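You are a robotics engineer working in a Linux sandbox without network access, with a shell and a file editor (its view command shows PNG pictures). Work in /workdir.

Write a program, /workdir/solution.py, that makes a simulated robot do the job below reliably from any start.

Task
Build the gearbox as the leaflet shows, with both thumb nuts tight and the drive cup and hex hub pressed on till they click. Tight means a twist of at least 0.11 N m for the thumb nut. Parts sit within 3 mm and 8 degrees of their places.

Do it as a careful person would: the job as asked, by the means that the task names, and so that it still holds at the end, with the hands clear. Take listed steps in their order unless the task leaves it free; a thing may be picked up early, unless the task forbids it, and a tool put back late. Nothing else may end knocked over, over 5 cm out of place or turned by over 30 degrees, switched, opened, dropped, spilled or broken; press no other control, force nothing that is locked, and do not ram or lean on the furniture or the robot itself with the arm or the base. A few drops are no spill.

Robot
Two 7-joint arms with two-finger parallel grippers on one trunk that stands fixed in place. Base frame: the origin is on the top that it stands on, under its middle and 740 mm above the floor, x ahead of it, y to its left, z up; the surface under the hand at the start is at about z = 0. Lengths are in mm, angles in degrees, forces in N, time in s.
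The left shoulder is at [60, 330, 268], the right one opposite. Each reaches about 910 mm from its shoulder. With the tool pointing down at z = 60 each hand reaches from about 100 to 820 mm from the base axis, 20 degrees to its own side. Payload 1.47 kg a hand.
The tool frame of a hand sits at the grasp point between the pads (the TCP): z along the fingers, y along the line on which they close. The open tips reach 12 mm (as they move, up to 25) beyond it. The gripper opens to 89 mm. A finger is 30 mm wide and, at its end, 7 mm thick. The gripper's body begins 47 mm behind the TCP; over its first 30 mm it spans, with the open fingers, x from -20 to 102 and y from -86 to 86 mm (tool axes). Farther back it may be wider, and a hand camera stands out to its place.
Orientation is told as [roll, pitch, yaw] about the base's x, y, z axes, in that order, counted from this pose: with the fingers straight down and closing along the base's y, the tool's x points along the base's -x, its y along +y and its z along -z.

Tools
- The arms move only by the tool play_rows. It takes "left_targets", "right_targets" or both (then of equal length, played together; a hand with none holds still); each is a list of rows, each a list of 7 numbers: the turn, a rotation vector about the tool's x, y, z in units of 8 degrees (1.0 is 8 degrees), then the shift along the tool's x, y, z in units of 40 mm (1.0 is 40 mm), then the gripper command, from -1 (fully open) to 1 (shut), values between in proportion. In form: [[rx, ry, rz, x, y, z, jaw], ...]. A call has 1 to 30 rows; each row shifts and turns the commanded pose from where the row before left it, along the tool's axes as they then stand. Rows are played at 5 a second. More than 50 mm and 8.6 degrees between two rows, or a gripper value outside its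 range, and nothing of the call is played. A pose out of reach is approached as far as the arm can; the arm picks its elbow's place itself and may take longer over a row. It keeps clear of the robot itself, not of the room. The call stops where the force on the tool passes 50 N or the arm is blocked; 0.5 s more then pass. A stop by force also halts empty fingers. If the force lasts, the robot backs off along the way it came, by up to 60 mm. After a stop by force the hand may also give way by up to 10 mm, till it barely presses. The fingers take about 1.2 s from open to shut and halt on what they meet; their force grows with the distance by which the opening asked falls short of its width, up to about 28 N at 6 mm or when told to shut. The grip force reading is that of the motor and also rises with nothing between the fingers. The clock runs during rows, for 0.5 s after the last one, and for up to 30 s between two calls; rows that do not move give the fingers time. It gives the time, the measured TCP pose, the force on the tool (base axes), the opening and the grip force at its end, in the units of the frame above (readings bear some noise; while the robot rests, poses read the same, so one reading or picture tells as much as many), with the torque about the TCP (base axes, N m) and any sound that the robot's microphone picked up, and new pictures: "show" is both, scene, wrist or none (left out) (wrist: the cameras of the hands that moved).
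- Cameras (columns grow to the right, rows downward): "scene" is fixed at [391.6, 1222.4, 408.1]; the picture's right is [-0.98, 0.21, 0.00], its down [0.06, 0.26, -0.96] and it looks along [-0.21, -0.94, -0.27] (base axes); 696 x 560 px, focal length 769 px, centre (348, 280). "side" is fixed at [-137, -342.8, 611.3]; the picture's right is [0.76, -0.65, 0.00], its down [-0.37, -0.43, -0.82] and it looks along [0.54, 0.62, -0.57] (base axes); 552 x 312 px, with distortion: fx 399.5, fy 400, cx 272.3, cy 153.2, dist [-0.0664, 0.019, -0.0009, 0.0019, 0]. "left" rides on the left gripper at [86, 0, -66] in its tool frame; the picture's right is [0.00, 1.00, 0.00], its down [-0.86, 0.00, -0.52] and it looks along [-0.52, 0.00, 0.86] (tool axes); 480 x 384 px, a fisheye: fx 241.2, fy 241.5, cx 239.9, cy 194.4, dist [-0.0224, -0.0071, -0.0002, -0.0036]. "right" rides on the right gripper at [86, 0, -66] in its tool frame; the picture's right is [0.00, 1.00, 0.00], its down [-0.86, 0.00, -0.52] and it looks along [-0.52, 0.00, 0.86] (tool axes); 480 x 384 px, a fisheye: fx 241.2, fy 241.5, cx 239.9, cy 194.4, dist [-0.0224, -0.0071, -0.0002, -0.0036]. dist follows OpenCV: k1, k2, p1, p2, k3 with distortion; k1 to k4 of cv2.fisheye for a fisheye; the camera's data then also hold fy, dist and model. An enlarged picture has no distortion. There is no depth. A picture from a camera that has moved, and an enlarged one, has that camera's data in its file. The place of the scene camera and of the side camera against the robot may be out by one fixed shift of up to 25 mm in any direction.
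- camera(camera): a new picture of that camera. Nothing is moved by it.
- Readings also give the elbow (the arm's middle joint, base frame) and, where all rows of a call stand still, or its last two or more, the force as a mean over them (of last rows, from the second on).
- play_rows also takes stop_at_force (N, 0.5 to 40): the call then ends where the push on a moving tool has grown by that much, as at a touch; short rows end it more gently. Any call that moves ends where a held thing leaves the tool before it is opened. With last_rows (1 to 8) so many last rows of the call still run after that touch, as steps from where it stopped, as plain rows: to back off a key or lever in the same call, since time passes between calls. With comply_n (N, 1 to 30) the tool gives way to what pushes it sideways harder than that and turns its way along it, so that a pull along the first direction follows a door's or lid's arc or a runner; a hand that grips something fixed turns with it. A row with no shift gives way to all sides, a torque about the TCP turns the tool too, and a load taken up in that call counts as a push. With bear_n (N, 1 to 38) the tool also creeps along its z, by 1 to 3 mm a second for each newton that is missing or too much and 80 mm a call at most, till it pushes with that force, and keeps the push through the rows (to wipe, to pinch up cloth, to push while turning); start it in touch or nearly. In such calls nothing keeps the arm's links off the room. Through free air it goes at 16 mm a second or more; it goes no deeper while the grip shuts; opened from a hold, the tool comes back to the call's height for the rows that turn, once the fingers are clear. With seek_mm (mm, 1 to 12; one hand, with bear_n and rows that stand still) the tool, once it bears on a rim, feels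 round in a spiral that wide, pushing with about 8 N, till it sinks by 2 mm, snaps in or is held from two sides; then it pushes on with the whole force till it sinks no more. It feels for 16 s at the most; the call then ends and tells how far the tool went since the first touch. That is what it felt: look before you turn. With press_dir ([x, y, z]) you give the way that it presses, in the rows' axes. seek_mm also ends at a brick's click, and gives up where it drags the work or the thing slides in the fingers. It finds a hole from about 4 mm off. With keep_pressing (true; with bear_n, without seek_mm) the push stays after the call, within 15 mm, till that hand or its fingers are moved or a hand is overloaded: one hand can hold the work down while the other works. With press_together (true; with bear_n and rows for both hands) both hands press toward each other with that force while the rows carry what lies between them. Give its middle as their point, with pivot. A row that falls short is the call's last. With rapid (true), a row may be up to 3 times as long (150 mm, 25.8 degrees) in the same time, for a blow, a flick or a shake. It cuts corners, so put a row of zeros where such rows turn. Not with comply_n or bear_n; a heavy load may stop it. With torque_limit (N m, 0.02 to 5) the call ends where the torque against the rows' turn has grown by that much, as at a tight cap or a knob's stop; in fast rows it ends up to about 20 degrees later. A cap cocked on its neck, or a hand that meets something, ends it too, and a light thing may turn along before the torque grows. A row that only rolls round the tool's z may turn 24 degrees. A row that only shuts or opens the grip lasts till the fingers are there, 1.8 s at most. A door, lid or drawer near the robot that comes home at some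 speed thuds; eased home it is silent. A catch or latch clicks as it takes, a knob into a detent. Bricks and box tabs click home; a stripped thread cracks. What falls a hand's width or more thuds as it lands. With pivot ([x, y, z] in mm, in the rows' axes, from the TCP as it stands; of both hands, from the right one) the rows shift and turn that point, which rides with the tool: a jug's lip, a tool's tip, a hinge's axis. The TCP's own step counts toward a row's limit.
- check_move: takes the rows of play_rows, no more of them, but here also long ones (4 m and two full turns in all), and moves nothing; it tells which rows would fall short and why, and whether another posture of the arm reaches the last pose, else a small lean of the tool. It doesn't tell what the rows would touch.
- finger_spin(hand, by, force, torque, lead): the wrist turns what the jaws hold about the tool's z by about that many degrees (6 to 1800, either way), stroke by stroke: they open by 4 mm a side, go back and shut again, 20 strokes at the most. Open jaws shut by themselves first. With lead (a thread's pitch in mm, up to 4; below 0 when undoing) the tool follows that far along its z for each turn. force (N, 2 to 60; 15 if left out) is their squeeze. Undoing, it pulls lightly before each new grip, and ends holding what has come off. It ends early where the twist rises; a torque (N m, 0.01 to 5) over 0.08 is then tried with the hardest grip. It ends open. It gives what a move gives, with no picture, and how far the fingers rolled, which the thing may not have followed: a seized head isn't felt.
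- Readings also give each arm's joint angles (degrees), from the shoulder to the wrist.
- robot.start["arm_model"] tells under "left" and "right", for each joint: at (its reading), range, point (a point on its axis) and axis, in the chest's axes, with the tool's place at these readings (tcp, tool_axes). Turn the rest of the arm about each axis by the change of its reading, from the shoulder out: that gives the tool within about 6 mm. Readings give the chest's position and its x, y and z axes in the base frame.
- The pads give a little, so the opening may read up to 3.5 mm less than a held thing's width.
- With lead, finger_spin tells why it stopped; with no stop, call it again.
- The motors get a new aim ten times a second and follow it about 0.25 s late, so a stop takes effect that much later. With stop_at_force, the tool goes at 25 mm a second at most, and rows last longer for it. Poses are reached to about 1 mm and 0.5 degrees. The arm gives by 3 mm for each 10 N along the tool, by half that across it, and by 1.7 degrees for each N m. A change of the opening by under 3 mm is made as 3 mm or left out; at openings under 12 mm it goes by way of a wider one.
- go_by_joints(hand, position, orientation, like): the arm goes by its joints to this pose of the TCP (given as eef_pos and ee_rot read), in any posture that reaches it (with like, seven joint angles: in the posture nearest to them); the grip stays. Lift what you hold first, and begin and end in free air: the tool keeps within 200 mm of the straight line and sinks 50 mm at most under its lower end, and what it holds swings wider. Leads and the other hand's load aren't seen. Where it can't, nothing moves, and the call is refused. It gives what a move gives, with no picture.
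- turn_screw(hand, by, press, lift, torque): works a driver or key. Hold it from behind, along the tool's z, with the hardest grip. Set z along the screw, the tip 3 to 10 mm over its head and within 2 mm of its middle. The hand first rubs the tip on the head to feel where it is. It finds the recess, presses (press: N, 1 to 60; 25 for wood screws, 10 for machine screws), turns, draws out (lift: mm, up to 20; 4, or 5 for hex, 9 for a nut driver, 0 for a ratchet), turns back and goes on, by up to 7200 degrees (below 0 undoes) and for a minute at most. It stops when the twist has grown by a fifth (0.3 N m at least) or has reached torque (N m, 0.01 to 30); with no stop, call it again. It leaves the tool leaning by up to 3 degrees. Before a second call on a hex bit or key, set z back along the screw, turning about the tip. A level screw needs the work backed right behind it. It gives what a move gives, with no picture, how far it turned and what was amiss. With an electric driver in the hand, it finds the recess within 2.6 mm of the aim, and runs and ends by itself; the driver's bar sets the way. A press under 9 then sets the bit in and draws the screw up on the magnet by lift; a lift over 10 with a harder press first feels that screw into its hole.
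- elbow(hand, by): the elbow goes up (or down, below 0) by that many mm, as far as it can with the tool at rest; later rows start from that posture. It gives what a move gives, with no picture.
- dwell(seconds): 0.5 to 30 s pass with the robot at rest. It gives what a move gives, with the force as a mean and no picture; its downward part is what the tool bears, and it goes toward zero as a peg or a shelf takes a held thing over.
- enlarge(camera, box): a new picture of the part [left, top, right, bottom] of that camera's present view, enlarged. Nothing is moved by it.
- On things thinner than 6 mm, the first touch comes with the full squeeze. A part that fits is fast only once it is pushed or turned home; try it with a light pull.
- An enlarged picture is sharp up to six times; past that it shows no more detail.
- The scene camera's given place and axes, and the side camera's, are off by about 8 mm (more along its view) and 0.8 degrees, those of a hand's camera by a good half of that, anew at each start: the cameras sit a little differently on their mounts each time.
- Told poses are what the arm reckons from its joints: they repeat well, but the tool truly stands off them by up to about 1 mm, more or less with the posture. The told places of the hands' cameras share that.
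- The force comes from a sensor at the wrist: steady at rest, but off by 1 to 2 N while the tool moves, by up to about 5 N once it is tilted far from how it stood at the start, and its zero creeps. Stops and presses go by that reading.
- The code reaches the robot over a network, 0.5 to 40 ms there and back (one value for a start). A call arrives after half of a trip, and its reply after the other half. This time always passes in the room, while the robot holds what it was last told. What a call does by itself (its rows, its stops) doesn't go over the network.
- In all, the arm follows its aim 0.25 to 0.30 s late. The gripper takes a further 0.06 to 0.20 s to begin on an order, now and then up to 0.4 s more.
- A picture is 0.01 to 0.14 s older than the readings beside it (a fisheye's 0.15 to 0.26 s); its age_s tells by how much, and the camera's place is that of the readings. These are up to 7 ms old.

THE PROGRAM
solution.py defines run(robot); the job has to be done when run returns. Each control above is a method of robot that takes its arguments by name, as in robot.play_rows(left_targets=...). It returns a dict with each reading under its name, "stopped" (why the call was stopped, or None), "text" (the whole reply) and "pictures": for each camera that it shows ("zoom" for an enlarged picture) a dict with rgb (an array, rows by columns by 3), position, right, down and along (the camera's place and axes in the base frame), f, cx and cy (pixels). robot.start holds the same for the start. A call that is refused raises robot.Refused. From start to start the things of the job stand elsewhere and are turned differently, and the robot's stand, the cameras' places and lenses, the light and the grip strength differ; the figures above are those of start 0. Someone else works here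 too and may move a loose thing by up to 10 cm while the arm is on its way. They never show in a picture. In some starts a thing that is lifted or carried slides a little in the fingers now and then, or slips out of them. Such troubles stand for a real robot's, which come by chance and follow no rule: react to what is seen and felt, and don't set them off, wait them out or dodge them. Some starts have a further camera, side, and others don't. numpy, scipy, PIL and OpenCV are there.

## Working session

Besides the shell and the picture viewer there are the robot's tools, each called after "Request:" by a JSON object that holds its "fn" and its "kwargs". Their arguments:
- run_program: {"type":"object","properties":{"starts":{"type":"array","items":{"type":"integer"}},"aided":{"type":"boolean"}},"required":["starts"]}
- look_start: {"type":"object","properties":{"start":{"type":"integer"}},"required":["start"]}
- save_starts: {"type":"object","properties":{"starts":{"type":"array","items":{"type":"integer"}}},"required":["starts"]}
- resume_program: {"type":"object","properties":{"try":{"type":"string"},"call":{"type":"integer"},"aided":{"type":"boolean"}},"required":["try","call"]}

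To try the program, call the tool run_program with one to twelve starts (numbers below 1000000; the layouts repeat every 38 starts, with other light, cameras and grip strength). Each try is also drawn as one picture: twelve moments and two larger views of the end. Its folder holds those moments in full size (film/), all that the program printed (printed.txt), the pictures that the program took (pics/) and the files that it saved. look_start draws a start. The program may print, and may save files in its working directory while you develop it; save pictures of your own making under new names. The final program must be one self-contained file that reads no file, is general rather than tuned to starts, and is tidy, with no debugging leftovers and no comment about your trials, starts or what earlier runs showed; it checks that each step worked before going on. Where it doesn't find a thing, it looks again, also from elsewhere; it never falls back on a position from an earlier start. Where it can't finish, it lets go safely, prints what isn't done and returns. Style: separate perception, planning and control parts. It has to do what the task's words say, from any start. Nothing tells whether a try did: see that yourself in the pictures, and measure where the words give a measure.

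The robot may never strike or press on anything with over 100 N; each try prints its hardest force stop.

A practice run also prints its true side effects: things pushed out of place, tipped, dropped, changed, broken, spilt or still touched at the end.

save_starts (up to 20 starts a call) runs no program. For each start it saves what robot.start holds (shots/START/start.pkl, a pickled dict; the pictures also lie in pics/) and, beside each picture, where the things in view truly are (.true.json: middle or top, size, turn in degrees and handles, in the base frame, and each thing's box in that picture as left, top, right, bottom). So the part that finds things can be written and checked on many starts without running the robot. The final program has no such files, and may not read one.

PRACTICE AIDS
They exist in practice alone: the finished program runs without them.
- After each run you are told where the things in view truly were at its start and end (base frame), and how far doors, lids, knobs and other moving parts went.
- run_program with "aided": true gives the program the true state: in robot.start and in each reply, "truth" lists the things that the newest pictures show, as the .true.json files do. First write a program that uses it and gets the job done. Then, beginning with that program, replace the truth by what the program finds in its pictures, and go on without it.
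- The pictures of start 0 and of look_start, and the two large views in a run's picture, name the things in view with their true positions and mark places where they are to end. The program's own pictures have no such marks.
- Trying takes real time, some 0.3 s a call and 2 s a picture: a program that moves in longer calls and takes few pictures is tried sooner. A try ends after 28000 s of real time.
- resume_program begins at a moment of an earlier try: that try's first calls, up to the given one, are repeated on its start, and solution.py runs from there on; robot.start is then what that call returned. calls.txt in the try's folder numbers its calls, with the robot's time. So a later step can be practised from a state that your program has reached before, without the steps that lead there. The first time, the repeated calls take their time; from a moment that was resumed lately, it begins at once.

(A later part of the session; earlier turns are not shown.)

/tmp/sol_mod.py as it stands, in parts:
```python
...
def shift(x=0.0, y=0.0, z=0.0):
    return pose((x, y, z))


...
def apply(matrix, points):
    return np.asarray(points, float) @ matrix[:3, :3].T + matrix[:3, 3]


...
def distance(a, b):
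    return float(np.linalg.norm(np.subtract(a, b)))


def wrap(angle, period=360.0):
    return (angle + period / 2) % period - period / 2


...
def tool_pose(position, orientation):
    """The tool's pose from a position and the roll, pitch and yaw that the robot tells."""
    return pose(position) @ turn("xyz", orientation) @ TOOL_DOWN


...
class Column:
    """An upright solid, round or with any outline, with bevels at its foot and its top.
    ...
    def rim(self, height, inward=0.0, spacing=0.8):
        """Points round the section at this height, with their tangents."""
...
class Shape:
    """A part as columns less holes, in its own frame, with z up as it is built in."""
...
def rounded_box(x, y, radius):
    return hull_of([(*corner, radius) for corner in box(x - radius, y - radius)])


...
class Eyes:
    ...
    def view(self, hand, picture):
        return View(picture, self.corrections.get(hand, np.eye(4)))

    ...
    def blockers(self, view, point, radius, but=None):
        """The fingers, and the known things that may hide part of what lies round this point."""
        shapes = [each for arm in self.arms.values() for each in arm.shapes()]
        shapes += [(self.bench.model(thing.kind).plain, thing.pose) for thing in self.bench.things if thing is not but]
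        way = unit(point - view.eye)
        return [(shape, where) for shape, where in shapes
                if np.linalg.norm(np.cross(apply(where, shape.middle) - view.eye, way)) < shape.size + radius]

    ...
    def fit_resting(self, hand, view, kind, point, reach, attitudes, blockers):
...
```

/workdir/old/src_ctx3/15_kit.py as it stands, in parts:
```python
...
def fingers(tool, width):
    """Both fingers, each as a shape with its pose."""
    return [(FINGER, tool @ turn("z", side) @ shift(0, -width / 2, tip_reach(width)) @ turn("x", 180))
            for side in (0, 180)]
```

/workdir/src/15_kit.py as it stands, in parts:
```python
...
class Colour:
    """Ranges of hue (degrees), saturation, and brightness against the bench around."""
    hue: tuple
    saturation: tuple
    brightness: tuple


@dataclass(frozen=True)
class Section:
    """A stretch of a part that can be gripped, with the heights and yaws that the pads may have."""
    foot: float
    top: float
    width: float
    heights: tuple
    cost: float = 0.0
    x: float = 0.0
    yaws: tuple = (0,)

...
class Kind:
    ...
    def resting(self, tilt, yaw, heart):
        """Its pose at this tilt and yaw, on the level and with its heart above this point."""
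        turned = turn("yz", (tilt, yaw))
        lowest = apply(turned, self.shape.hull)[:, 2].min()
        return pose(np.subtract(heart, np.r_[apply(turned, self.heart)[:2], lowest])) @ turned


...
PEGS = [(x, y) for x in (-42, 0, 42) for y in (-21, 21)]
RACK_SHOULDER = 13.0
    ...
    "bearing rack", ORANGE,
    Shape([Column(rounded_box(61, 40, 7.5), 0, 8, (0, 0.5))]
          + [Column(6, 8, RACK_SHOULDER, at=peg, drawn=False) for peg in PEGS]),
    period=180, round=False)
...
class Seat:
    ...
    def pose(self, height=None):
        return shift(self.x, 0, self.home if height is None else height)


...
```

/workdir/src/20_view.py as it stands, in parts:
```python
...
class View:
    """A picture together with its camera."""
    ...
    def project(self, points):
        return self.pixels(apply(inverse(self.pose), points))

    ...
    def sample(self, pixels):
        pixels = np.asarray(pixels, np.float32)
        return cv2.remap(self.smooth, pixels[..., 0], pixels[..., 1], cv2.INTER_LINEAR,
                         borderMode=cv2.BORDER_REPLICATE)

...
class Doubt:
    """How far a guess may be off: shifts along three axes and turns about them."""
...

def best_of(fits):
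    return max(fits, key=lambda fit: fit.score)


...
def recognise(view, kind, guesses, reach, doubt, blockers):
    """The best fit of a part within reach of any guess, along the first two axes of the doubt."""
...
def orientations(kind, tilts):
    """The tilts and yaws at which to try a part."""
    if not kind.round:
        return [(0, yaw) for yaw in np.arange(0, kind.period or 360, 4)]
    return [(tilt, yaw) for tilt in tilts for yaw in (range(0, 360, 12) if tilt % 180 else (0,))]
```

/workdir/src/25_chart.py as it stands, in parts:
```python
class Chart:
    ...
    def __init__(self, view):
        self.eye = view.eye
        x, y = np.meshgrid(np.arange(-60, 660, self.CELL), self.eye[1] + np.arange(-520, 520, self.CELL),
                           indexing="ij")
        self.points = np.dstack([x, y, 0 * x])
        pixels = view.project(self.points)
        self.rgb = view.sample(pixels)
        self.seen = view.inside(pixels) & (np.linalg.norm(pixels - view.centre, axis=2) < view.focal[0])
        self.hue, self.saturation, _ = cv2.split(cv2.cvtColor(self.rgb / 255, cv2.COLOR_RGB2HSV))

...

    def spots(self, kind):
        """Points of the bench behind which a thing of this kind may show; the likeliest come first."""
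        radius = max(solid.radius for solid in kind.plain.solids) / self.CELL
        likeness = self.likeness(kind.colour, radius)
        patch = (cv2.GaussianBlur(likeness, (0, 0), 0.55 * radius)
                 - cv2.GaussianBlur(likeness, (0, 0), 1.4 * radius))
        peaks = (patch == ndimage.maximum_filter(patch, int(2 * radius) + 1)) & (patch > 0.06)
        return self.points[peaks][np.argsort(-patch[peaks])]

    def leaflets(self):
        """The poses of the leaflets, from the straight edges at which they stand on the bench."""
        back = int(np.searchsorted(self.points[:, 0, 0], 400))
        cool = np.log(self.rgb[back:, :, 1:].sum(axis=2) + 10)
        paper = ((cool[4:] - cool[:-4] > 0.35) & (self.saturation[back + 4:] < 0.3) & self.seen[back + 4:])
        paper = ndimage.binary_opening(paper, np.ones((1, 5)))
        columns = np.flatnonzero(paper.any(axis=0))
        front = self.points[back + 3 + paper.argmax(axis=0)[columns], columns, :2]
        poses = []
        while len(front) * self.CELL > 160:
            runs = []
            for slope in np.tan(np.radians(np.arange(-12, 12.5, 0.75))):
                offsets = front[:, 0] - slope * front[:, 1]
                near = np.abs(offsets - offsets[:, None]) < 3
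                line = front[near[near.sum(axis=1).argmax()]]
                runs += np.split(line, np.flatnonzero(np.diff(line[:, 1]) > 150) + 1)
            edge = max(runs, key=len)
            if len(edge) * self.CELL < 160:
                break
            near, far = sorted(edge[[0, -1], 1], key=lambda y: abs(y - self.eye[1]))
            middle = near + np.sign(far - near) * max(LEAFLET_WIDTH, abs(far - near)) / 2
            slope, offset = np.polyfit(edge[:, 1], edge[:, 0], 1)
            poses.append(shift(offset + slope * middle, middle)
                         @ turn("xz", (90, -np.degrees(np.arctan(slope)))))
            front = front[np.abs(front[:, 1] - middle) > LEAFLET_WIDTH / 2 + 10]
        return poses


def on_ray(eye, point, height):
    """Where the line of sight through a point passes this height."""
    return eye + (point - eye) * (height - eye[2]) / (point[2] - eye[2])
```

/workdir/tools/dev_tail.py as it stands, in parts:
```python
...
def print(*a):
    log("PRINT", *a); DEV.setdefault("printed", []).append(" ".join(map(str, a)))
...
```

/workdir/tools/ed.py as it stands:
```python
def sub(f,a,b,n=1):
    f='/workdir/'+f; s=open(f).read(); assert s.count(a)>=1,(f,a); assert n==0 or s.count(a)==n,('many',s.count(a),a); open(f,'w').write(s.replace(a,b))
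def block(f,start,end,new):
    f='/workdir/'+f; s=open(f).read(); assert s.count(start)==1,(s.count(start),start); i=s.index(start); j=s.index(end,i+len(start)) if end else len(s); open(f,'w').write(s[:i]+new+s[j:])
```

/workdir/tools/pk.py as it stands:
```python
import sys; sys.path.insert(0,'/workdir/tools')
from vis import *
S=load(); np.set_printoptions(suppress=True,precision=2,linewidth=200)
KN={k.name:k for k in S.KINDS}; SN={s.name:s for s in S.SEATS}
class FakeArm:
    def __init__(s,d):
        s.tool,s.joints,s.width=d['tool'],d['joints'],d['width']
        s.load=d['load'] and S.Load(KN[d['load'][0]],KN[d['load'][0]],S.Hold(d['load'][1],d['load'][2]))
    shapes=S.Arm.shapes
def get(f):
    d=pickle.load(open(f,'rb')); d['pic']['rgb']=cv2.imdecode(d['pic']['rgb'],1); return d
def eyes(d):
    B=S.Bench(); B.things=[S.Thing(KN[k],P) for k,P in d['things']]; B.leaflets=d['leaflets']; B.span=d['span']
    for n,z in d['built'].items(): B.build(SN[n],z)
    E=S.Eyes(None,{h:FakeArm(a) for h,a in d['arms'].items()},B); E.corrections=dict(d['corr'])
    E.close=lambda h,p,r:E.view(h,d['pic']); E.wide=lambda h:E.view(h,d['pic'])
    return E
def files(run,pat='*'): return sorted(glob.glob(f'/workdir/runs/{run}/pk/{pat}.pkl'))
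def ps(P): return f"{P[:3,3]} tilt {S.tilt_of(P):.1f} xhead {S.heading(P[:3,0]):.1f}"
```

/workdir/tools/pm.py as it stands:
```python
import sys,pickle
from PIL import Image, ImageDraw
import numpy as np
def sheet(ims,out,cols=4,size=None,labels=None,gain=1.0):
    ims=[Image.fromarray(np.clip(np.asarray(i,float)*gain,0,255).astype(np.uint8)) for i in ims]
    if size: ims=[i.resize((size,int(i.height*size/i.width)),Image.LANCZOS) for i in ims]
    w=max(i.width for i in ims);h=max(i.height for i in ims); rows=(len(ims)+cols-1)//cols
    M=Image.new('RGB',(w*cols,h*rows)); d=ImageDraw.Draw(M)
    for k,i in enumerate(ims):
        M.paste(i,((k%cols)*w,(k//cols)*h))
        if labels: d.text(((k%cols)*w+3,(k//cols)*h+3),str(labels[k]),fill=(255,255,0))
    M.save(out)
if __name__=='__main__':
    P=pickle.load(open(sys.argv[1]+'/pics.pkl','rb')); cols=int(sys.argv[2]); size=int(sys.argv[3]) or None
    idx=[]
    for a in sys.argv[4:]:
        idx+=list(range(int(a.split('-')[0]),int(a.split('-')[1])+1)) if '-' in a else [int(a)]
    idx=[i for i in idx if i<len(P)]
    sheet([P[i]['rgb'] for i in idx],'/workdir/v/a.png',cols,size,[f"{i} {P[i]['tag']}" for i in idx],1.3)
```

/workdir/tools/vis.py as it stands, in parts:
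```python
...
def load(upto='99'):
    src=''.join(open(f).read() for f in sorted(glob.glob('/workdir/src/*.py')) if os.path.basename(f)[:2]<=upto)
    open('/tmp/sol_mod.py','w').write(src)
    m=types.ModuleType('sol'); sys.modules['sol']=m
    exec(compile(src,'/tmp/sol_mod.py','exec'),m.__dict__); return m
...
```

View /workdir/v/a.png

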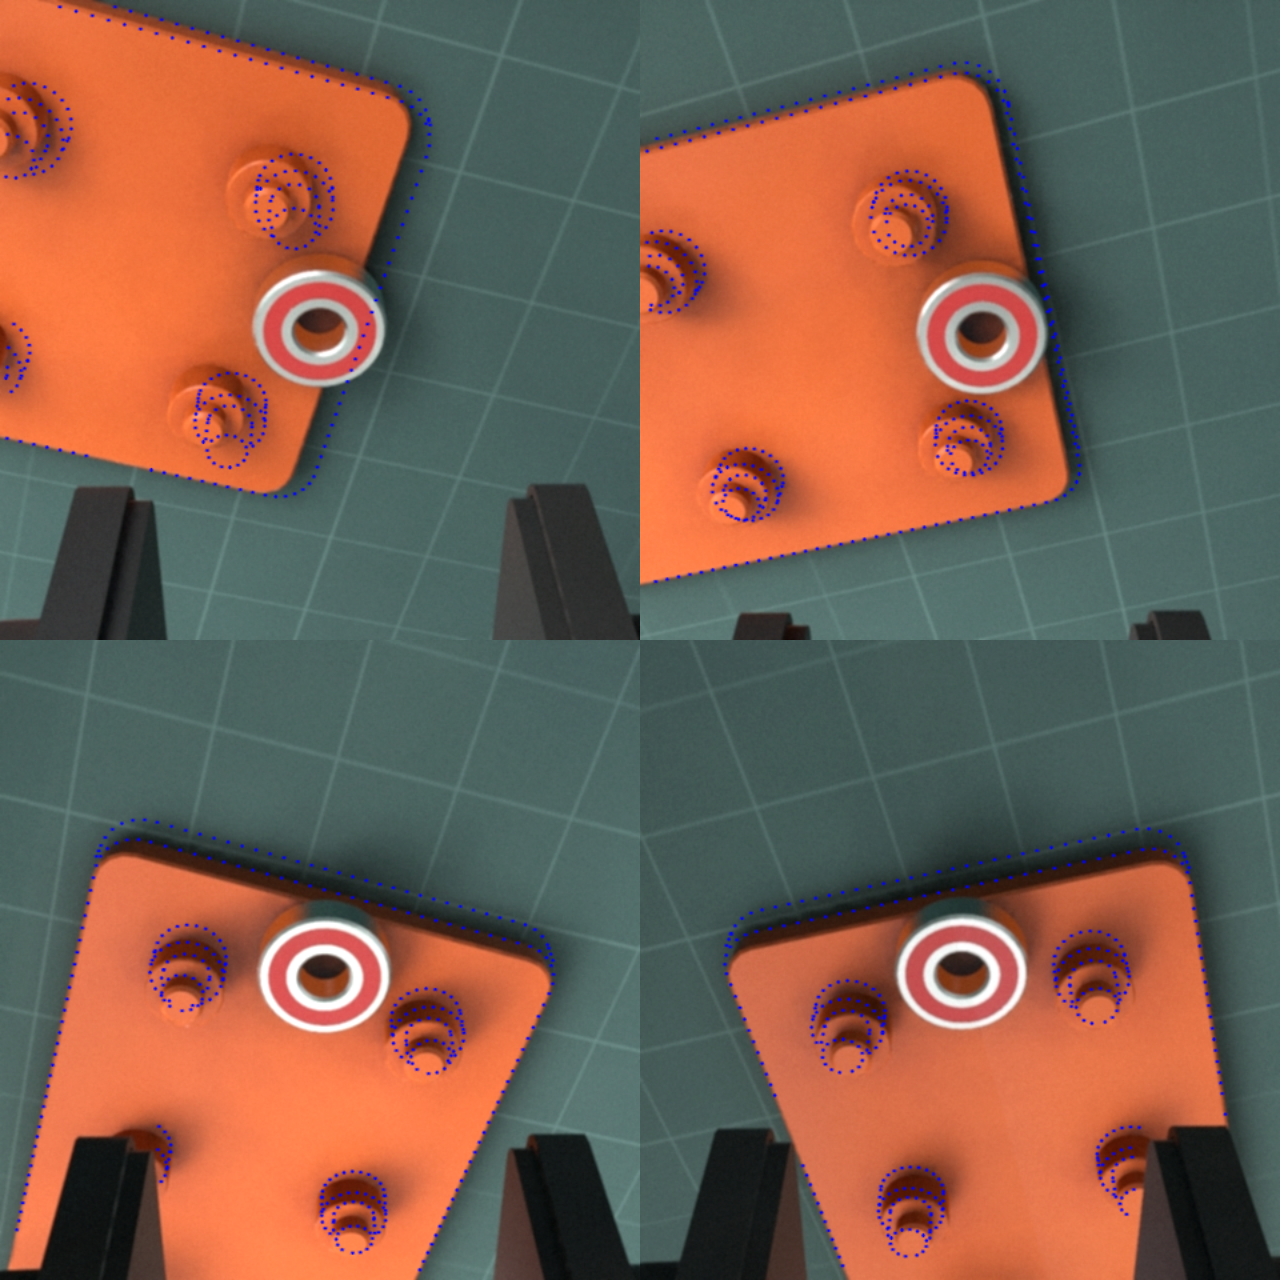

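```bash
cd /workdir && python - <<'E'
import cv2,numpy as np,glob
ims=[]
for k in range(38):
    i=cv2.imread(glob.glob(f'shots/{k}/pics/*scene.png')[0])
    i=cv2.resize(i[230:560],(348,165),interpolation=cv2.INTER_AREA); cv2.putText(i,str(k),(3,14),0,0.5,(0,255,255),1); ims.append(i)
ims+=[np.zeros_like(ims[0])]*2
cv2.imwrite('v/a.png',np.vstack([np.hstack(ims[k:k+5]) for k in range(0,40,5)]))
E
for r in runs/*; do echo -n "$(basename $r):$(ls $r/pk 2>/dev/null | grep -c _id) "; done
```

```text
003_start0:0 004_start3:0 005_start9:0 006_start9:0 007_start9:0 008_start9:0 009_start9:0 010_start9:0 011_start0:0 011_start1:0 011_start12:0 011_start16:0 011_start2:0 011_start22:0 011_start25:0 011_start3:0 011_start31:0 011_start36:0 011_start37:0 011_start5:0 012_start9:0 013_start9:0 014_start9:0 015_start9:0 016_start9:0 017_start9:0 018_start9:0 019_start39:0 019_start42:0 019_start45:0 019_start49:0 019_start51:0 019_start56:0 019_start57:0 019_start59:0 019_start64:0 019_start65:0 019_start70:0 019_start73:0 020_start6:19 020_start8:1 021_start6:0 022_start6:26 022_start8:19 
```

View /workdir/v/a.png

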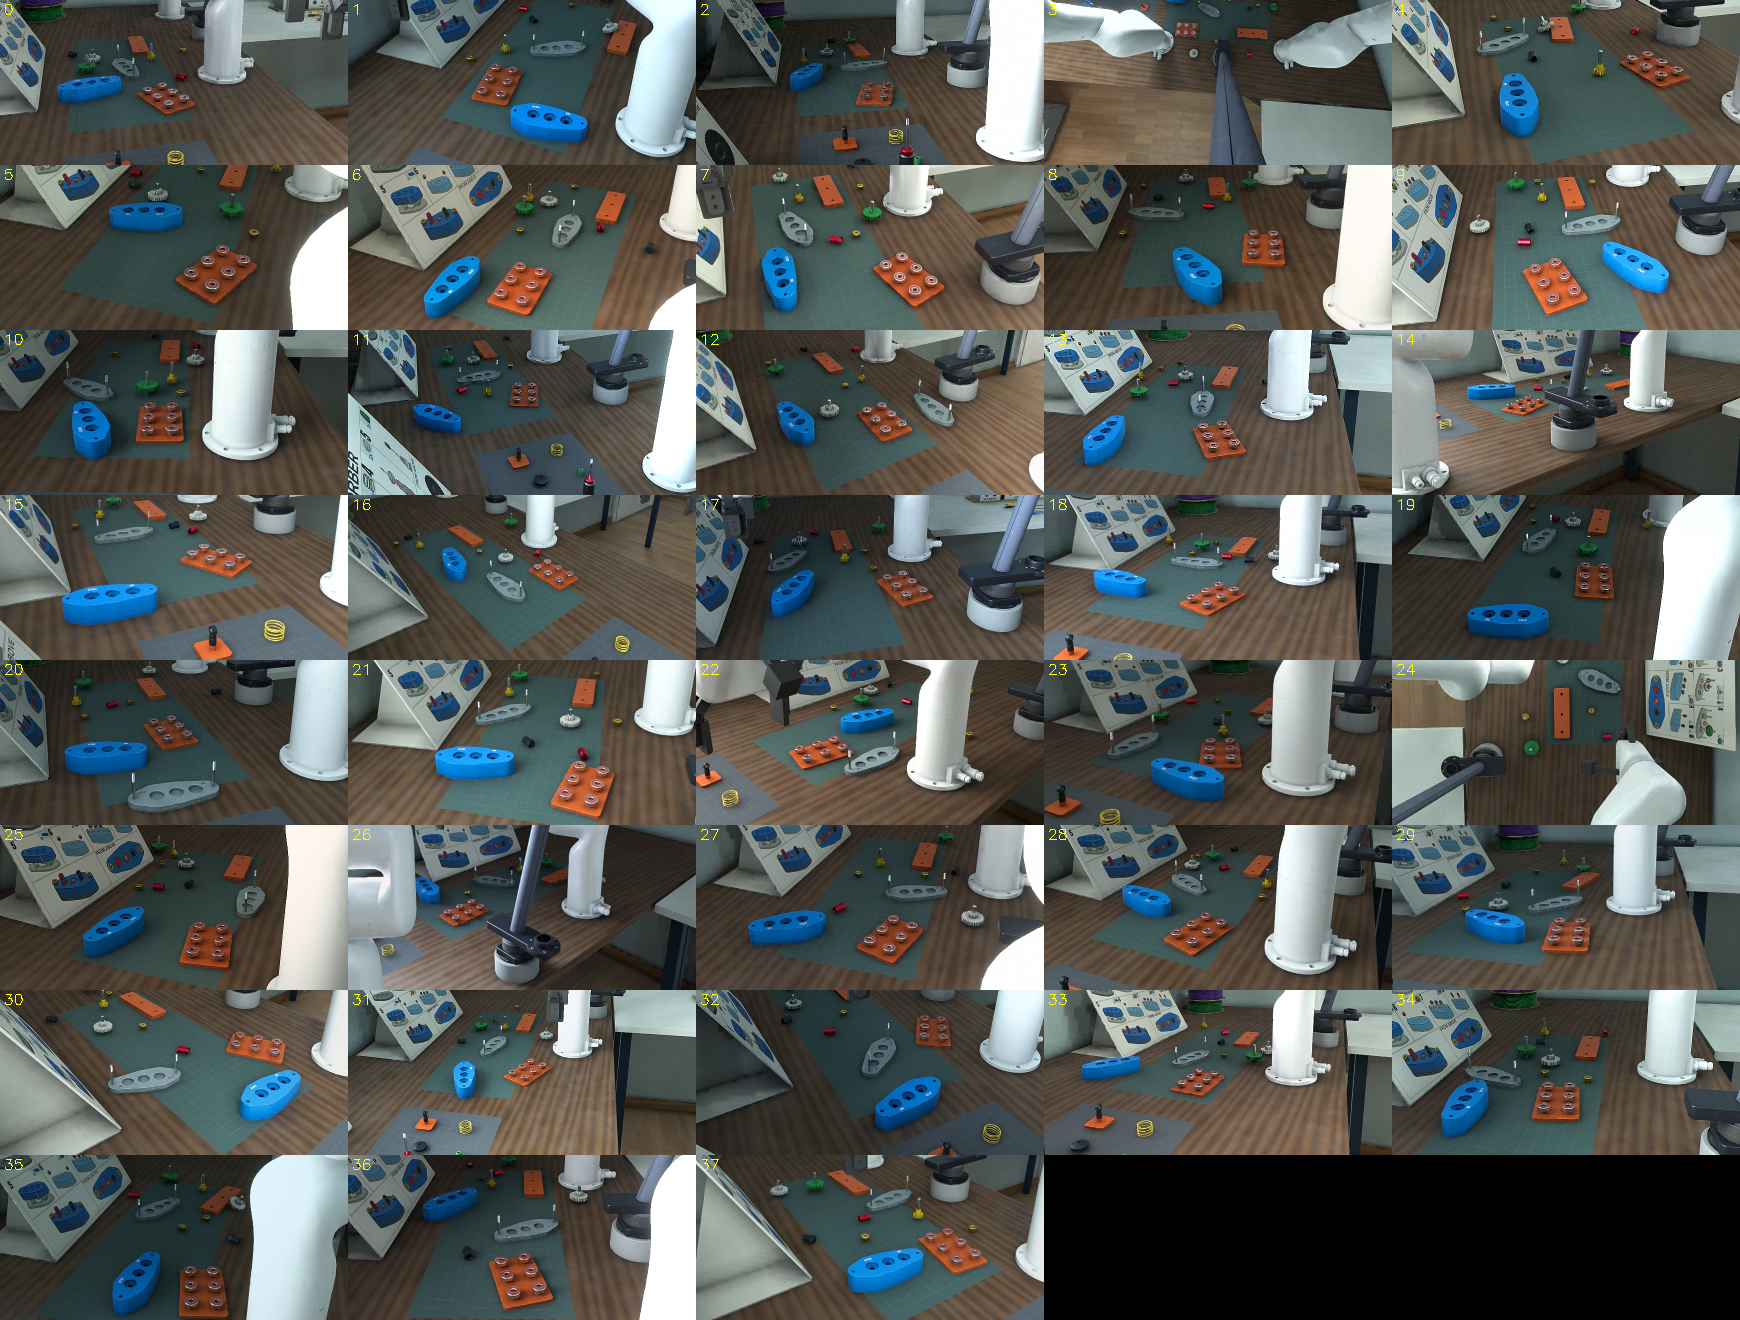

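```bash
cd /workdir && ls tools; cat tools/ed.py; ls runs/019_start39 runs/011_start0; cat tools/m2.sh
```

```text
b.sh
d1.pkl
dev_tail.py
dimfit.py
ed.py
exp_main.py
lay.py
lg.sh
lib0.py
lib1.py
m2.sh
mock.py
mont.py
ov.py
pk.py
pm.py
t_dim.py
t_rec.py
t_spot.py
vis.py
why.py
def sub(f,a,b,n=1):
    f='/workdir/'+f; s=open(f).read(); assert s.count(a)>=1,(f,a); assert n==0 or s.count(a)==n,('many',s.count(a),a); open(f,'w').write(s.replace(a,b))
def block(f,start,end,new):
    f='/workdir/'+f; s=open(f).read(); assert s.count(start)==1,(s.count(start),start); i=s.index(start); j=s.index(end,i+len(start)) if end else len(s); open(f,'w').write(s[:i]+new+s[j:])
runs/011_start0:
calls.txt
film
film.png
pics
pics.pkl
printed.txt
solution.py

runs/019_start39:
calls.txt
film
film.png
log.txt
pics
pics.pkl
printed.txt
solution.py
cd /workdir; A=(); B=(); k=0; for n in "$@"; do if ((k++%2)); then A+=($n); else B+=($n); fi; done
(python tools/mock.py ${A[@]} > /tmp/m1.txt 2>&1 & python tools/mock.py ${B[@]} > /tmp/m2.txt 2>&1; wait); cut -c1-260 /tmp/m1.txt /tmp/m2.txt | grep -v "^Not done\|^The gearbox\|!! rows" | uniq
```

```bash
cd /workdir && cat tools/t_rec.py tools/vis.py; cat tools/mock.py
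```

```text
import sys,time; sys.path.insert(0,'/workdir/tools')
from vis import *
S=load('20'); np.set_printoptions(suppress=True,precision=1,linewidth=200)
N={'gearbox base':S.BASE,'gearbox cover':S.COVER,'input gear':S.INPUT,'cluster gear':S.CLUSTER,'output gear':S.OUTPUT,'thumb nut':S.NUT,'drive cup':S.CUP,'hex hub':S.HUB,'bearings':S.BEARING_RACK}
want=sys.argv[1].split(','); ims=[];lab=[]
for s in (sys.argv[2:] or (39,42,45,49,51,56,57,59,64,65,70,73)):
    P=pickle.load(open(f'/workdir/runs/019_start{s}/pics.pkl','rb')); seen=P[0]['seen']
    for p in P[2:]:
        if p['tag'] not in N or not any(w in p['tag'] for w in want): continue
        v=S.View(p); k=N[p['tag']]
        if k is S.BEARING_RACK: t=dict(centre=np.mean([u['centre'] for u in seen if u['name']=='skate bearing'],0),yaw=[u['yaw'] for u in seen if u['name']=='skate bearing'][0],tilt=0)
        else: t=min([u for u in seen if u['name']==p['tag']],key=lambda u:np.linalg.norm(v.project(u['centre'])-240))
        c=np.r_[t['centre'][:2],0]+[3,-2,0]; t0=time.time(); h=p['hand']
        bl=S.fingers(S.tool_pose(p['read'][h+'_eef_pos'],p['read'][h+'_ee_rot']),0)
        f=S.recognise(v,k,[k.resting(a,b,c) for a,b in S.orientations(k,k.rests)],20+k.plain.size/6,S.Doubt((4,4,4),(1.5,1.5,6)),bl)
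        m=S.apply(f.pose,k.shape.middle); tilt=S.angle_between(f.pose[:3,2],S.UP); yaw=S.heading(f.pose[:3,2] if tilt>10 else f.pose[:3,0])
        print(s,f"{k.name:12s} {f.score:.2f} d",m-t['centre'],f"tilt {tilt:.0f}/{t['tilt']} yaw {yaw:.0f}/{t['yaw']} {time.time()-t0:.1f}s")
        o=overlay(S,v,[(k.shape,f.pose)],2); u=(v.project(m)*2).astype(int); r=int(2*1.3*k.plain.size*v.scale_at(m)); o=np.pad(o,((r,r),(r,r),(0,0)))[u[1]:u[1]+2*r,u[0]:u[0]+2*r]; ims.append(o); lab.append(f'{s} {f.score:.2f}')
sheet(ims[:24],'/workdir/v/a.png',6 if len(ims)>12 else 4,300 if len(ims)>12 else 400,lab[:24])
import sys,pickle,glob,types,os
import numpy as np, cv2
sys.path.insert(0,'/workdir/tools')
from pm import sheet
def load(upto='99'):
    src=''.join(open(f).read() for f in sorted(glob.glob('/workdir/src/*.py')) if os.path.basename(f)[:2]<=upto)
    open('/tmp/sol_mod.py','w').write(src)
    m=types.ModuleType('sol'); sys.modules['sol']=m
    exec(compile(src,'/tmp/sol_mod.py','exec'),m.__dict__); return m
def overlay(S,view,items,zoom=1,blockers=(),gain=1.3):
    im=np.clip(view.rgb*gain,0,255).astype(np.uint8)
    if zoom!=1: im=cv2.resize(im,None,fx=zoom,fy=zoom,interpolation=cv2.INTER_CUBIC)
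    for shape,P in items:
        pts,px,n=S.drawn_edges(view,shape,S.inverse(view.pose)@P,blockers)
        for p in (px+.5)*zoom-.5: cv2.circle(im,tuple(int(round(x*16)) for x in p),10,(255,0,255),-1,cv2.LINE_AA,4)
    return im
def ortho(S,view,P,z,xr,yr,res=8,grid=5):
    X,Y=np.meshgrid(np.arange(*xr,1/res),np.arange(yr[1],yr[0],-1/res))
    im=np.clip(view.sample(view.project(S.apply(P,np.dstack([X,Y,0*X+z]))))*1.3,0,255).astype(np.uint8)
    for x in range(int(np.ceil(xr[0]/grid))*grid,int(xr[1]),grid):
        for y in range(int(np.ceil(yr[0]/grid))*grid,int(yr[1]),grid):
            cv2.circle(im,(int((x-xr[0])*res),int((yr[1]-y)*res)),2 if x%(2*grid)==0 and y%(2*grid)==0 else 1,(255,255,0) if x and y else (255,0,0),-1)
    return im
"""Offline check of the planner: a kinematic robot and all-knowing eyes."""
import sys,time; sys.path.insert(0,'/workdir/tools')
from vis import *; from lay import *
S=load(); np.set_printoptions(suppress=True,precision=1,linewidth=200)
N={'gearbox base':S.BASE,'gearbox cover':S.COVER,'input gear':S.INPUT,'cluster gear':S.CLUSTER,'output gear':S.OUTPUT,'thumb nut':S.NUT,'drive cup':S.CUP,'hex hub':S.HUB,'skate bearing':S.BEARING,'bearing rack':S.BEARING_RACK,'gear rack':S.GEAR_RACK}
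def truth(s):
    T=layout(s); out=[]; L=[]
    for t in T:
        k=N.get(t['name'])
        if t['name']=='leaflet': L.append(S.shift(t['centre'][0]-96,t['centre'][1])@S.turn('xz',(90,t['yaw']+90)))
        if not k: continue
        yaw=t['yaw']
        if t['tilt']>5: yaw=np.random.uniform(0,360)
        tilt=min(k.rests,key=lambda r:abs(r-t['tilt']))
        P=k.resting(tilt,yaw,(0,0,t['foot_top_z'][0])); m=S.apply(P,k.shape.middle)
        out.append(S.Thing(k,S.shift(*(np.array(t['centre'][:2])-m[:2]))@P))
    B=[t for t in out if t.kind is S.BEARING]
    if not any(t.kind is S.BEARING_RACK for t in out) and len(B)==6:
        y=[t['yaw'] for t in T if t['name']=='skate bearing'][0]; out.append(S.Thing(S.BEARING_RACK,S.shift(*np.mean([b.pose[:2,3] for b in B],0))@S.turn('z',y)))
    if not L:
        ys=[t.pose[1,3] for t in out]; y=(min(ys)+max(ys))/2; x=max(525,0)
        for dy in (0,60,-60,130,-130):
            P=S.shift(x,y+dy)@S.turn('xz',(90,0))
            if min(S.Obstacle(S.LEAFLET,P).gap(S.apply(t.pose,t.kind.shape.hull),999).min() for t in out)>15: break
        L=[P]
    return out,L
class Robot:
    class Refused(Exception): pass
    def __init__(s,n):
        s.start=start(n); s.K={h:S.Kinematics(s.start['arm_model'][h],np.array(s.start['chest position'])) for h in S.HANDS}
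        s.q={h:np.array(s.start[h+'_joint angles']) for h in S.HANDS}; s.T={h:S.tool_pose(s.start[h+'_eef_pos'],s.start[h+'_ee_rot']) for h in S.HANDS}
        s.w={h:88.8 for h in S.HANDS}; s.want={h:0 for h in S.HANDS}; s.n=0; s.tw=0; s.swings=0
    def reply(s):
        r={'stopped':None,'text':'heard: snap'}; s.n+=1
        for h in S.HANDS: r.update({h+'_eef_pos':s.T[h][:3,3].copy(),h+'_ee_rot':S.orientation_of(s.T[h]),h+'_joint angles':s.q[h].copy(),h+'_grip_width':s.w[h],h+'_ft_torque':[0,0,0]})
        return r
    def camera(s,camera): return s.start
    def dwell(s,seconds): return s.reply()
    def go_by_joints(s,hand,position,orientation,like):
        s.T[hand]=S.tool_pose(position,orientation); s.q[hand]=np.array(like); s.swings+=1; return s.reply()
    def play_rows(s,left_targets=None,right_targets=None,**k):
        h='left' if left_targets else 'right'
        for r in left_targets or right_targets:
            assert np.linalg.norm(r[3:6])*40<=50 and (np.linalg.norm(r[:3])*8<=8.6 or abs(r[2])*8<=24 and abs(r[0])+abs(r[1])<1e-6),r
            s.T[h]=s.T[h]@S.nudge(np.r_[np.array(r[3:6])*40,np.array(r[:3])*8]); s.w[h]=max((1-r[6])*44.4,s.want[h] if r[6]==1 else 0)
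        q,ok=s.K[h].solve(s.T[h][None],s.q[h][None]); s.q[h]=q[0]
        if not ok[0]: print('   !! rows end out of range',h,q[0])
        return s.reply()
def make(n,things=None,verbose=False):
    R=Robot(n); J=S.Job(R); W,L=truth(n); log=[]
    if things: things(W)
    E=J.eyes; B=J.bench
    def search(hand,kinds,askew=False):
        for t in list(W):
            if t.kind in kinds and B.missing(t.kind): B.things.append(t); W.remove(t)
    E.search=search; E.find_leaflets=lambda h:B.leaflets.__setitem__(slice(None),L)
    E.check=lambda h,t:None; E.sight_base=lambda h:1; E.calibrate=lambda h,s:E.corrections.__setitem__(h,np.eye(4))
    E.check_load=lambda h:J.arms[h].tool@S.inverse(J.arms[h].load.hold.tool)
    E.seated_height=lambda h,seat:{S.NUT:43,S.CUP:44.6,S.HUB:44.6}.get(seat.kind,seat.home)
    c=J.close_on
    def close_on(stop,width,what):
        R.want[stop.hand]=width; log.append(f"{what.split()[-1][:4]}:{stop.hand[0]}{S.leans_of(stop.at.tool[None])[0]:.0f}"); c(stop,width,what); R.want[stop.hand]=0; R.w[stop.hand]=width; R.want[stop.hand]=width
    J.close_on=close_on
    lo=J.lower
    def lower(arm,seat,stop): log[-1]+=f">{S.leans_of(stop.at.tool[None])[0]:.0f}"; return lo(arm,seat,stop)
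    J.lower=lower
    sd=J.set_down
    def set_down(arm,goals=None): sd(arm,goals); log[-1]+=f">REST{S.tilt_of(B.things[-1].pose):.0f}"
    J.set_down=set_down
    def run_down(stop,arc): log.append(f'arc{arc:.0f}'); J.arms[stop.hand].move(stop.at.tool)
    J.run_down=run_down
    return R,J,W,log
if __name__=='__main__':
    for n in map(int,sys.argv[1:] or range(38)):
        np.random.seed(n); R,J,W,log=make(n); t=time.time()
        miss=[k.name for k in S.KINDS if sum(w.kind is k for w in W)<k.count and k.sections]
        if miss: print(n,'truth lacks',miss); continue
        J.run(); print(n,f'{time.time()-t:.0f}s calls {R.n} swings {R.swings}',' '.join(l for l in log if not l.endswith('0>0') or len(l.split(':')[1])>4),flush=True)
```

```bash
cd /workdir && rm -rf old/ctx6 && cp -r src old/ctx6 && python - <<'E'
import sys; sys.path.insert(0,'tools')
from ed import *
sub('src/15_kit.py','''    brightness: tuple

''','''    brightness: tuple

    def likeness(self, rgb, around):
        """From 0 to 1: how well each pixel has this colour, given the grey of the bench around it."""
        def within(values, bounds, softness):
            return np.clip(1 + np.minimum(values - bounds[0], bounds[1] - values) / softness, 0, 1)

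        hue, saturation, _ = cv2.split(cv2.cvtColor(rgb / 255, cv2.COLOR_RGB2HSV))
        middle = np.mean(self.hue)
        return (within(middle + wrap(hue - middle), self.hue, 10) * within(saturation, self.saturation, 0.1)
                * within(rgb.mean(axis=2) / (around + 0.5), self.brightness, 0.25))

''')
block('src/25_chart.py','''        self.hue, self.saturation, _ =''','''        patch = (''','''
    def spots(self, kind):
        """Points of the bench behind which a thing of this kind may show; the likeliest come first."""
        radius = max(solid.radius for solid in kind.plain.solids) / self.CELL
        around = cv2.medianBlur(self.rgb.mean(axis=2).astype(np.uint8), 2 * int(np.clip(2.5 * radius, 14, 60)) + 1)
        likeness = (self.seen * kind.colour.likeness(self.rgb, around)).astype(np.float32)
''')
sub('src/25_chart.py','''        paper = ((cool[4:] - cool[:-4] > 0.35) & (self.saturation[back + 4:] < 0.3) & self.seen[back + 4:])
''','''        pale = self.rgb.min(axis=2) > 0.7 * self.rgb.max(axis=2)
        paper = (cool[4:] - cool[:-4] > 0.35) & (pale & self.seen)[back + 4:]
''')
sub('src/20_view.py','''def best_of(fits):''','''def colour_share(view, kind, where):
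    """The share of a part's widest piece that shows in the part's colour, if it has this pose."""
    solid = max(kind.plain.solids, key=lambda solid: solid.radius ** 2 * (solid.top - solid.foot))
    inner = np.array([solid.rim(solid.foot + share * (solid.top - solid.foot), 0.3 * solid.radius)[:, :3]
                      for share in (0.2, 0.5, 0.8)])
    rgb = view.sample(view.project(apply(where, inner)))
    return float(kind.colour.likeness(rgb, np.median(view.rgb.mean(axis=2))).mean())


def best_of(fits):''')
sub('src/15_kit.py','''    Shape([Column(rounded_box(61, 40, 7.5), 0, 8, (0, 0.5))]
          + [Column(6, 8, RACK_SHOULDER, at=peg, drawn=False) for peg in PEGS]),''','''    Shape([Column(rounded_box(61, 40, 7.5), 0, 6, (0, 0.5))]
          + [Column(7, 6, RACK_SHOULDER, at=peg, drawn=False) for peg in PEGS]
          + [Column(3.5, RACK_SHOULDER, 17, at=peg, drawn=False) for peg in PEGS]),''')
E
cat > /tmp/c1.py <<'E'
import sys; sys.path.insert(0,'/workdir/tools')
from pk import *
from collections import defaultdict
N={'input gear':S.INPUT,'cluster gear':S.CLUSTER,'output gear':S.OUTPUT,'thumb nut':S.NUT,'drive cup':S.CUP,'hex hub':S.HUB,'bearings':S.BEARING_RACK}
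R=defaultdict(list)
for s in (39,42,45,49,51,56,57,59,64,65,70,73):
    P=pickle.load(open(f'/workdir/runs/019_start{s}/pics.pkl','rb')); seen=P[0]['seen']
    for p in P[2:]:
        if p['tag'] not in N: continue
        v=S.View(p); k=N[p['tag']]
        if k is S.BEARING_RACK: t=dict(centre=np.mean([u['centre'] for u in seen if u['name']=='skate bearing'],0))
        else: t=min([u for u in seen if u['name']==p['tag']],key=lambda u:np.linalg.norm(v.project(u['centre'])-240))
        c=np.r_[t['centre'][:2],0]+[3,-2,0]; h=p['hand']
        bl=S.fingers(S.tool_pose(p['read'][h+'_eef_pos'],p['read'][h+'_ee_rot']),0)
        f=S.recognise(v,k,[k.resting(a,b,c) for a,b in S.orientations(k,k.rests)],20+k.plain.size/6,S.Doubt((4,4,4),(1.5,1.5,6)),bl)
        if k is S.BEARING_RACK:
            R['rack'].append((round(f.score,2),)); g=S.recognise(v,S.BEARING,[f.pose@S.shift(42,21,13)],8,S.Doubt((4,4,4),(1.5,1.5,6)),bl); R['bearing'].append((round(g.score,2),round(S.colour_share(v,S.BEARING,g.pose),2)))
        else: R[k.name].append((round(f.score,2),round(S.colour_share(v,k,f.pose),2)))
for k,r in R.items(): print(k,r)
for run in ('020_start6','022_start6','022_start8'):
    for f in files(run,'*_id'):
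        d=get(f); E=eyes(d); k=KN[d['kind']]
        if not k.round: continue
        v=E.view(d['hand'],d['pic']); bl=E.blockers(v,d['point'],62)
        g=E.fit_resting(d['hand'],v,k,d['point'],21,S.orientations(k,k.rests),bl)
        print(run[:3],f[-11:-7],k.name,round(g.score,2),round(S.colour_share(v,k,g.pose),2),'off',round(S.distance(S.on_ray(v.eye,S.apply(g.pose,k.heart),10),d['point']),1),end=' | ')
E
python /tmp/c1.py
```

```text
input gear [(0.69, 0.84), (0.65, 0.98), (0.71, 0.92), (0.72, 0.88), (0.65, 0.82), (0.68, 0.97), (0.23, 0.3), (0.63, 0.94), (0.66, 0.87), (0.64, 0.98), (0.71, 0.91), (0.71, 0.93)]
cluster gear [(0.71, 1.0), (0.68, 1.0), (0.69, 0.99), (0.65, 1.0), (0.65, 0.99), (0.56, 1.0), (0.62, 1.0), (0.59, 0.99), (0.62, 1.0), (0.5, 0.99), (0.64, 1.0), (0.5, 0.8)]
output gear [(0.72, 1.0), (0.65, 1.0), (0.63, 0.96), (0.68, 1.0), (0.68, 1.0), (0.72, 0.93), (0.75, 1.0), (0.64, 0.94), (0.75, 0.97), (0.61, 0.96), (0.7, 0.92), (0.7, 1.0)]
thumb nut [(0.76, 0.87), (0.53, 1.0), (0.9, 1.0), (0.82, 1.0), (0.71, 0.79), (0.69, 0.81), (0.69, 0.91), (0.72, 0.84), (0.76, 0.92), (0.76, 1.0), (0.7, 0.99), (0.73, 1.0), (0.71, 1.0), (0.52, 1.0), (0.7, 0.79), (0.68, 0.78), (0.78, 0.89), (0.73, 0.97), (0.68, 1.0), (0.65, 0.86), (0.32, 0.2), (0.75, 0.76), (0.71, 0.74), (0.57, 0.59)]
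drive cup [(0.69, 0.83), (0.46, 0.93), (0.65, 0.96), (0.58, 0.92), (0.54, 1.0), (0.68, 0.94), (0.48, 0.95), (0.66, 0.85), (0.64, 0.96), (0.67, 0.92), (0.53, 0.96), (0.67, 0.84)]
hex hub [(0.51, 0.67), (0.62, 0.91), (0.59, 0.61), (0.6, 0.95), (0.77, 0.87), (0.6, 0.94), (0.58, 0.64), (0.68, 0.78), (0.71, 0.94), (0.63, 0.86), (0.55, 0.61), (0.49, 0.69)]
rack [(0.73,), (0.77,), (0.59,), (0.64,), (0.77,), (0.6,), (0.64,), (0.45,), (0.54,), (0.41,), (0.72,), (0.55,)]
bearing [(0.83, 0.82), (0.72, 0.75), (0.76, 0.63), (0.74, 0.74), (0.72, 0.78), (0.71, 0.73), (0.73, 0.71), (0.71, 0.76), (0.75, 0.72), (0.69, 0.78), (0.78, 0.72), (0.74, 0.72)]
020 0044 output gear 0.67 1.0 off 0.3 | 020 0045 cluster gear 0.68 1.0 off 1.0 | 020 0046 input gear 0.75 0.94 off 3.9 | 020 0047 drive cup 0.54 0.94 off 3.6 | 020 0048 thumb nut 0.72 0.86 off 2.1 | 020 0049 thumb nut 0.87 1.0 off 1.3 | 020 0050 hex hub 0.67 1.0 off 3.9 | 020 0051 bearing 0.77 0.43 off 2.7 | 020 0052 bearing 0.8 0.45 off 1.2 | 020 0053 bearing 0.78 0.53 off 3.4 | 020 0054 bearing 0.77 0.45 off 3.0 | 020 0055 bearing 0.79 0.55 off 3.4 | 020 0056 bearing 0.78 0.52 off 3.8 | 020 0239 bearing 0.0 0.0 off 11.5 | 020 0240 bearing 0.7 0.85 off 3.9 | 022 0044 output gear 0.69 1.0 off 2.1 | 022 0045 cluster gear 0.68 1.0 off 1.3 | 022 0046 input gear 0.76 0.93 off 4.1 | 022 0047 drive cup 0.51 0.95 off 3.3 | 022 0048 thumb nut 0.89 1.0 off 0.6 | 022 0049 thumb nut 0.73 0.86 off 2.4 | 022 0050 hex hub 0.32 0.26 off 13.2 | 022 0051 hex hub 0.64 1.0 off 3.6 | 022 0052 bearing 0.81 0.44 off 3.9 | 022 0053 bearing 0.8 0.45 off 1.2 | 022 0054 bearing 0.8 0.53 off 3.5 | 022 0055 bearing 0.8 0.47 off 2.8 | 022 0056 bearing 0.81 0.54 off 2.5 | 022 0057 bearing 0.81 0.51 off 2.8 | 022 0069 bearing 0.82 0.24 off 1.7 | 022 0151 cluster gear 0.57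 1.0 off 2.4 | 022 0161 cluster gear 0.67 1.0 off 2.1 | 022 0331 bearing 0.17 0.83 off 1.4 | 022 0332 bearing 0.16 0.32 off 19.2 | 022 0333 bearing 0.17 0.61 off 1.3 | 022 0334 bearing 0.16 0.03 off 19.9 | 022 0338 bearing 0.78 0.38 off 1.9 | 022 0044 output gear 0.74 1.0 off 1.0 | 022 0045 cluster gear 0.75 0.99 off 1.1 | 022 0046 input gear 0.73 0.93 off 1.8 | 022 0047 drive cup 0.64 0.93 off 4.8 | 022 0048 thumb nut 0.83 1.0 off 1.6 | 022 0049 thumb nut 0.74 0.97 off 1.1 | 022 0050 hex hub 0.31 0.06 off 18.8 | 022 0051 bearing 0.8 0.44 off 2.7 | 022 0052 bearing 0.8 0.51 off 0.7 | 022 0053 bearing 0.79 0.42 off 4.9 | 022 0054 bearing 0.8 0.45 off 3.4 | 022 0055 bearing 0.81 0.48 off 2.4 | 022 0056 bearing 0.8 0.56 off 3.4 | 022 0303 bearing 0.83 0.63 off 2.3 | 022 0437 hex hub 0.47 0.67 off 15.6 | 
```

```bash
cd /workdir && sed -n 150,262p src/10_solids.py
```

```text
                                 solid.foot + at[2], solid.top + at[2], at=solid.at + at[:2])
                          for shape, at, _ in members for solid in shape.solids])

    def hides(self, points, eye, margin=-0.08):
        return np.any([shape.hides(points - at, eye - at, margin) for shape, at, _ in self.members],
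                      axis=0)

    def seen_edges(self, eye, every=1):
        seen = []
        for member in (member for member in self.members if member[2]):
            edges = member[0].seen_edges(eye - member[1], every) + np.r_[member[1], 0, 0, 0]
            for shape, at, _ in (other for other in self.members if other is not member):
                edges = edges[~shape.hides(edges[:, :3] - at, eye - at)]
            seen.append(edges)
        return np.vstack(seen)


class Block:
    """A box along the axes, between two corners."""

    def __init__(self, low, high):
        self.middle, self.half = np.add(low, high) / 2, np.subtract(high, low) / 2
        self.size = float(np.linalg.norm(self.half))

    def gap(self, points):
        beyond = np.abs(points - self.middle) - self.half
        return np.linalg.norm(np.maximum(beyond, 0), axis=-1) + np.minimum(beyond.max(axis=-1), 0)


class Balls:
    """Balls, each with the margin that it is to keep; centres may hold many placings of them."""

    def __init__(self, centres, radii, margins):
        self.centres, self.radii, self.margins = centres, radii, margins

    def __add__(self, other):
        return Balls(np.concatenate([self.centres, other.centres], axis=-2),
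                     np.r_[self.radii, other.radii], np.r_[self.margins, other.margins])

    def at(self, poses):
        placed = self.centres @ np.swapaxes(poses[..., :3, :3], -1, -2) + poses[..., None, :3, 3]
        return Balls(placed, self.radii, self.margins)

    @cached_property
    def middle(self):
        return self.centres.reshape(-1, 3).mean(axis=0)

    @cached_property
    def size(self):
        return float((np.linalg.norm(self.centres - self.middle, axis=-1) + self.radii).max())

    def gap(self, points):
        return (cdist(points, self.centres.reshape(-1, 3)) - self.radii).min(axis=1)


@dataclass(eq=False)
class Obstacle:
    """A shape at a pose, which may truly stand off by its slack."""
    shape: object
    pose: np.ndarray = field(default_factory=pose)
    slack: float = 0.0

    def gap(self, points, exact_within):
        """How far these points lie from it; farther than exact_within, at least how far."""
        local = apply(inverse(self.pose), points)
        gap = np.linalg.norm(local - self.shape.middle, axis=-1) - self.shape.size
        near = gap < exact_within + self.slack
        if near.any():
            gap[near] = self.shape.gap(local[near])
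        return gap - self.slack


def ring(radius, height):
    return Column(radius, height, height).rim(height)


def upright_line(xy, foot, top, spacing=0.7):
    heights = np.arange(foot, top, spacing)
    line = np.tile([*xy, 0, 0, 0, 1.0], (len(heights), 1))
    line[:, 2] = heights
    return line


def polygon(sides, radius):
    angles = np.arange(sides) * 2 * np.pi / sides
    return np.c_[radius * np.cos(angles), radius * np.sin(angles)]


def box(x, y):
    return np.array([(-x, -y), (x, -y), (x, y), (-x, y)], float)


def hull_of(circles):
    """The outline drawn tight round circles (x, y, radius)."""
    points = np.vstack([polygon(48, radius) + (x, y) for x, y, radius in circles])
    return cv2.convexHull(points.astype(np.float32))[:, 0]


def rounded_box(x, y, radius):
    return hull_of([(*corner, radius) for corner in box(x - radius, y - radius)])


def toothed(teeth, module=1.25):
    """A gear's outline, with one tooth on the x axis."""
    pitch = teeth * module / 2
    flank = [(pitch - 1.25 * module, 0.9), (pitch, 0.72), (pitch + 0.95 * module, 0.3)]
    tooth = [(r, -w) for r, w in flank] + [(r, w) for r, w in flank[::-1]]
    polar = np.array([(r, 2 * np.pi * k / teeth + w * module / r)
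                      for k in range(teeth) for r, w in tooth])
    return polar[:, :1] * np.c_[np.cos(polar[:, 1]), np.sin(polar[:, 1])]
```

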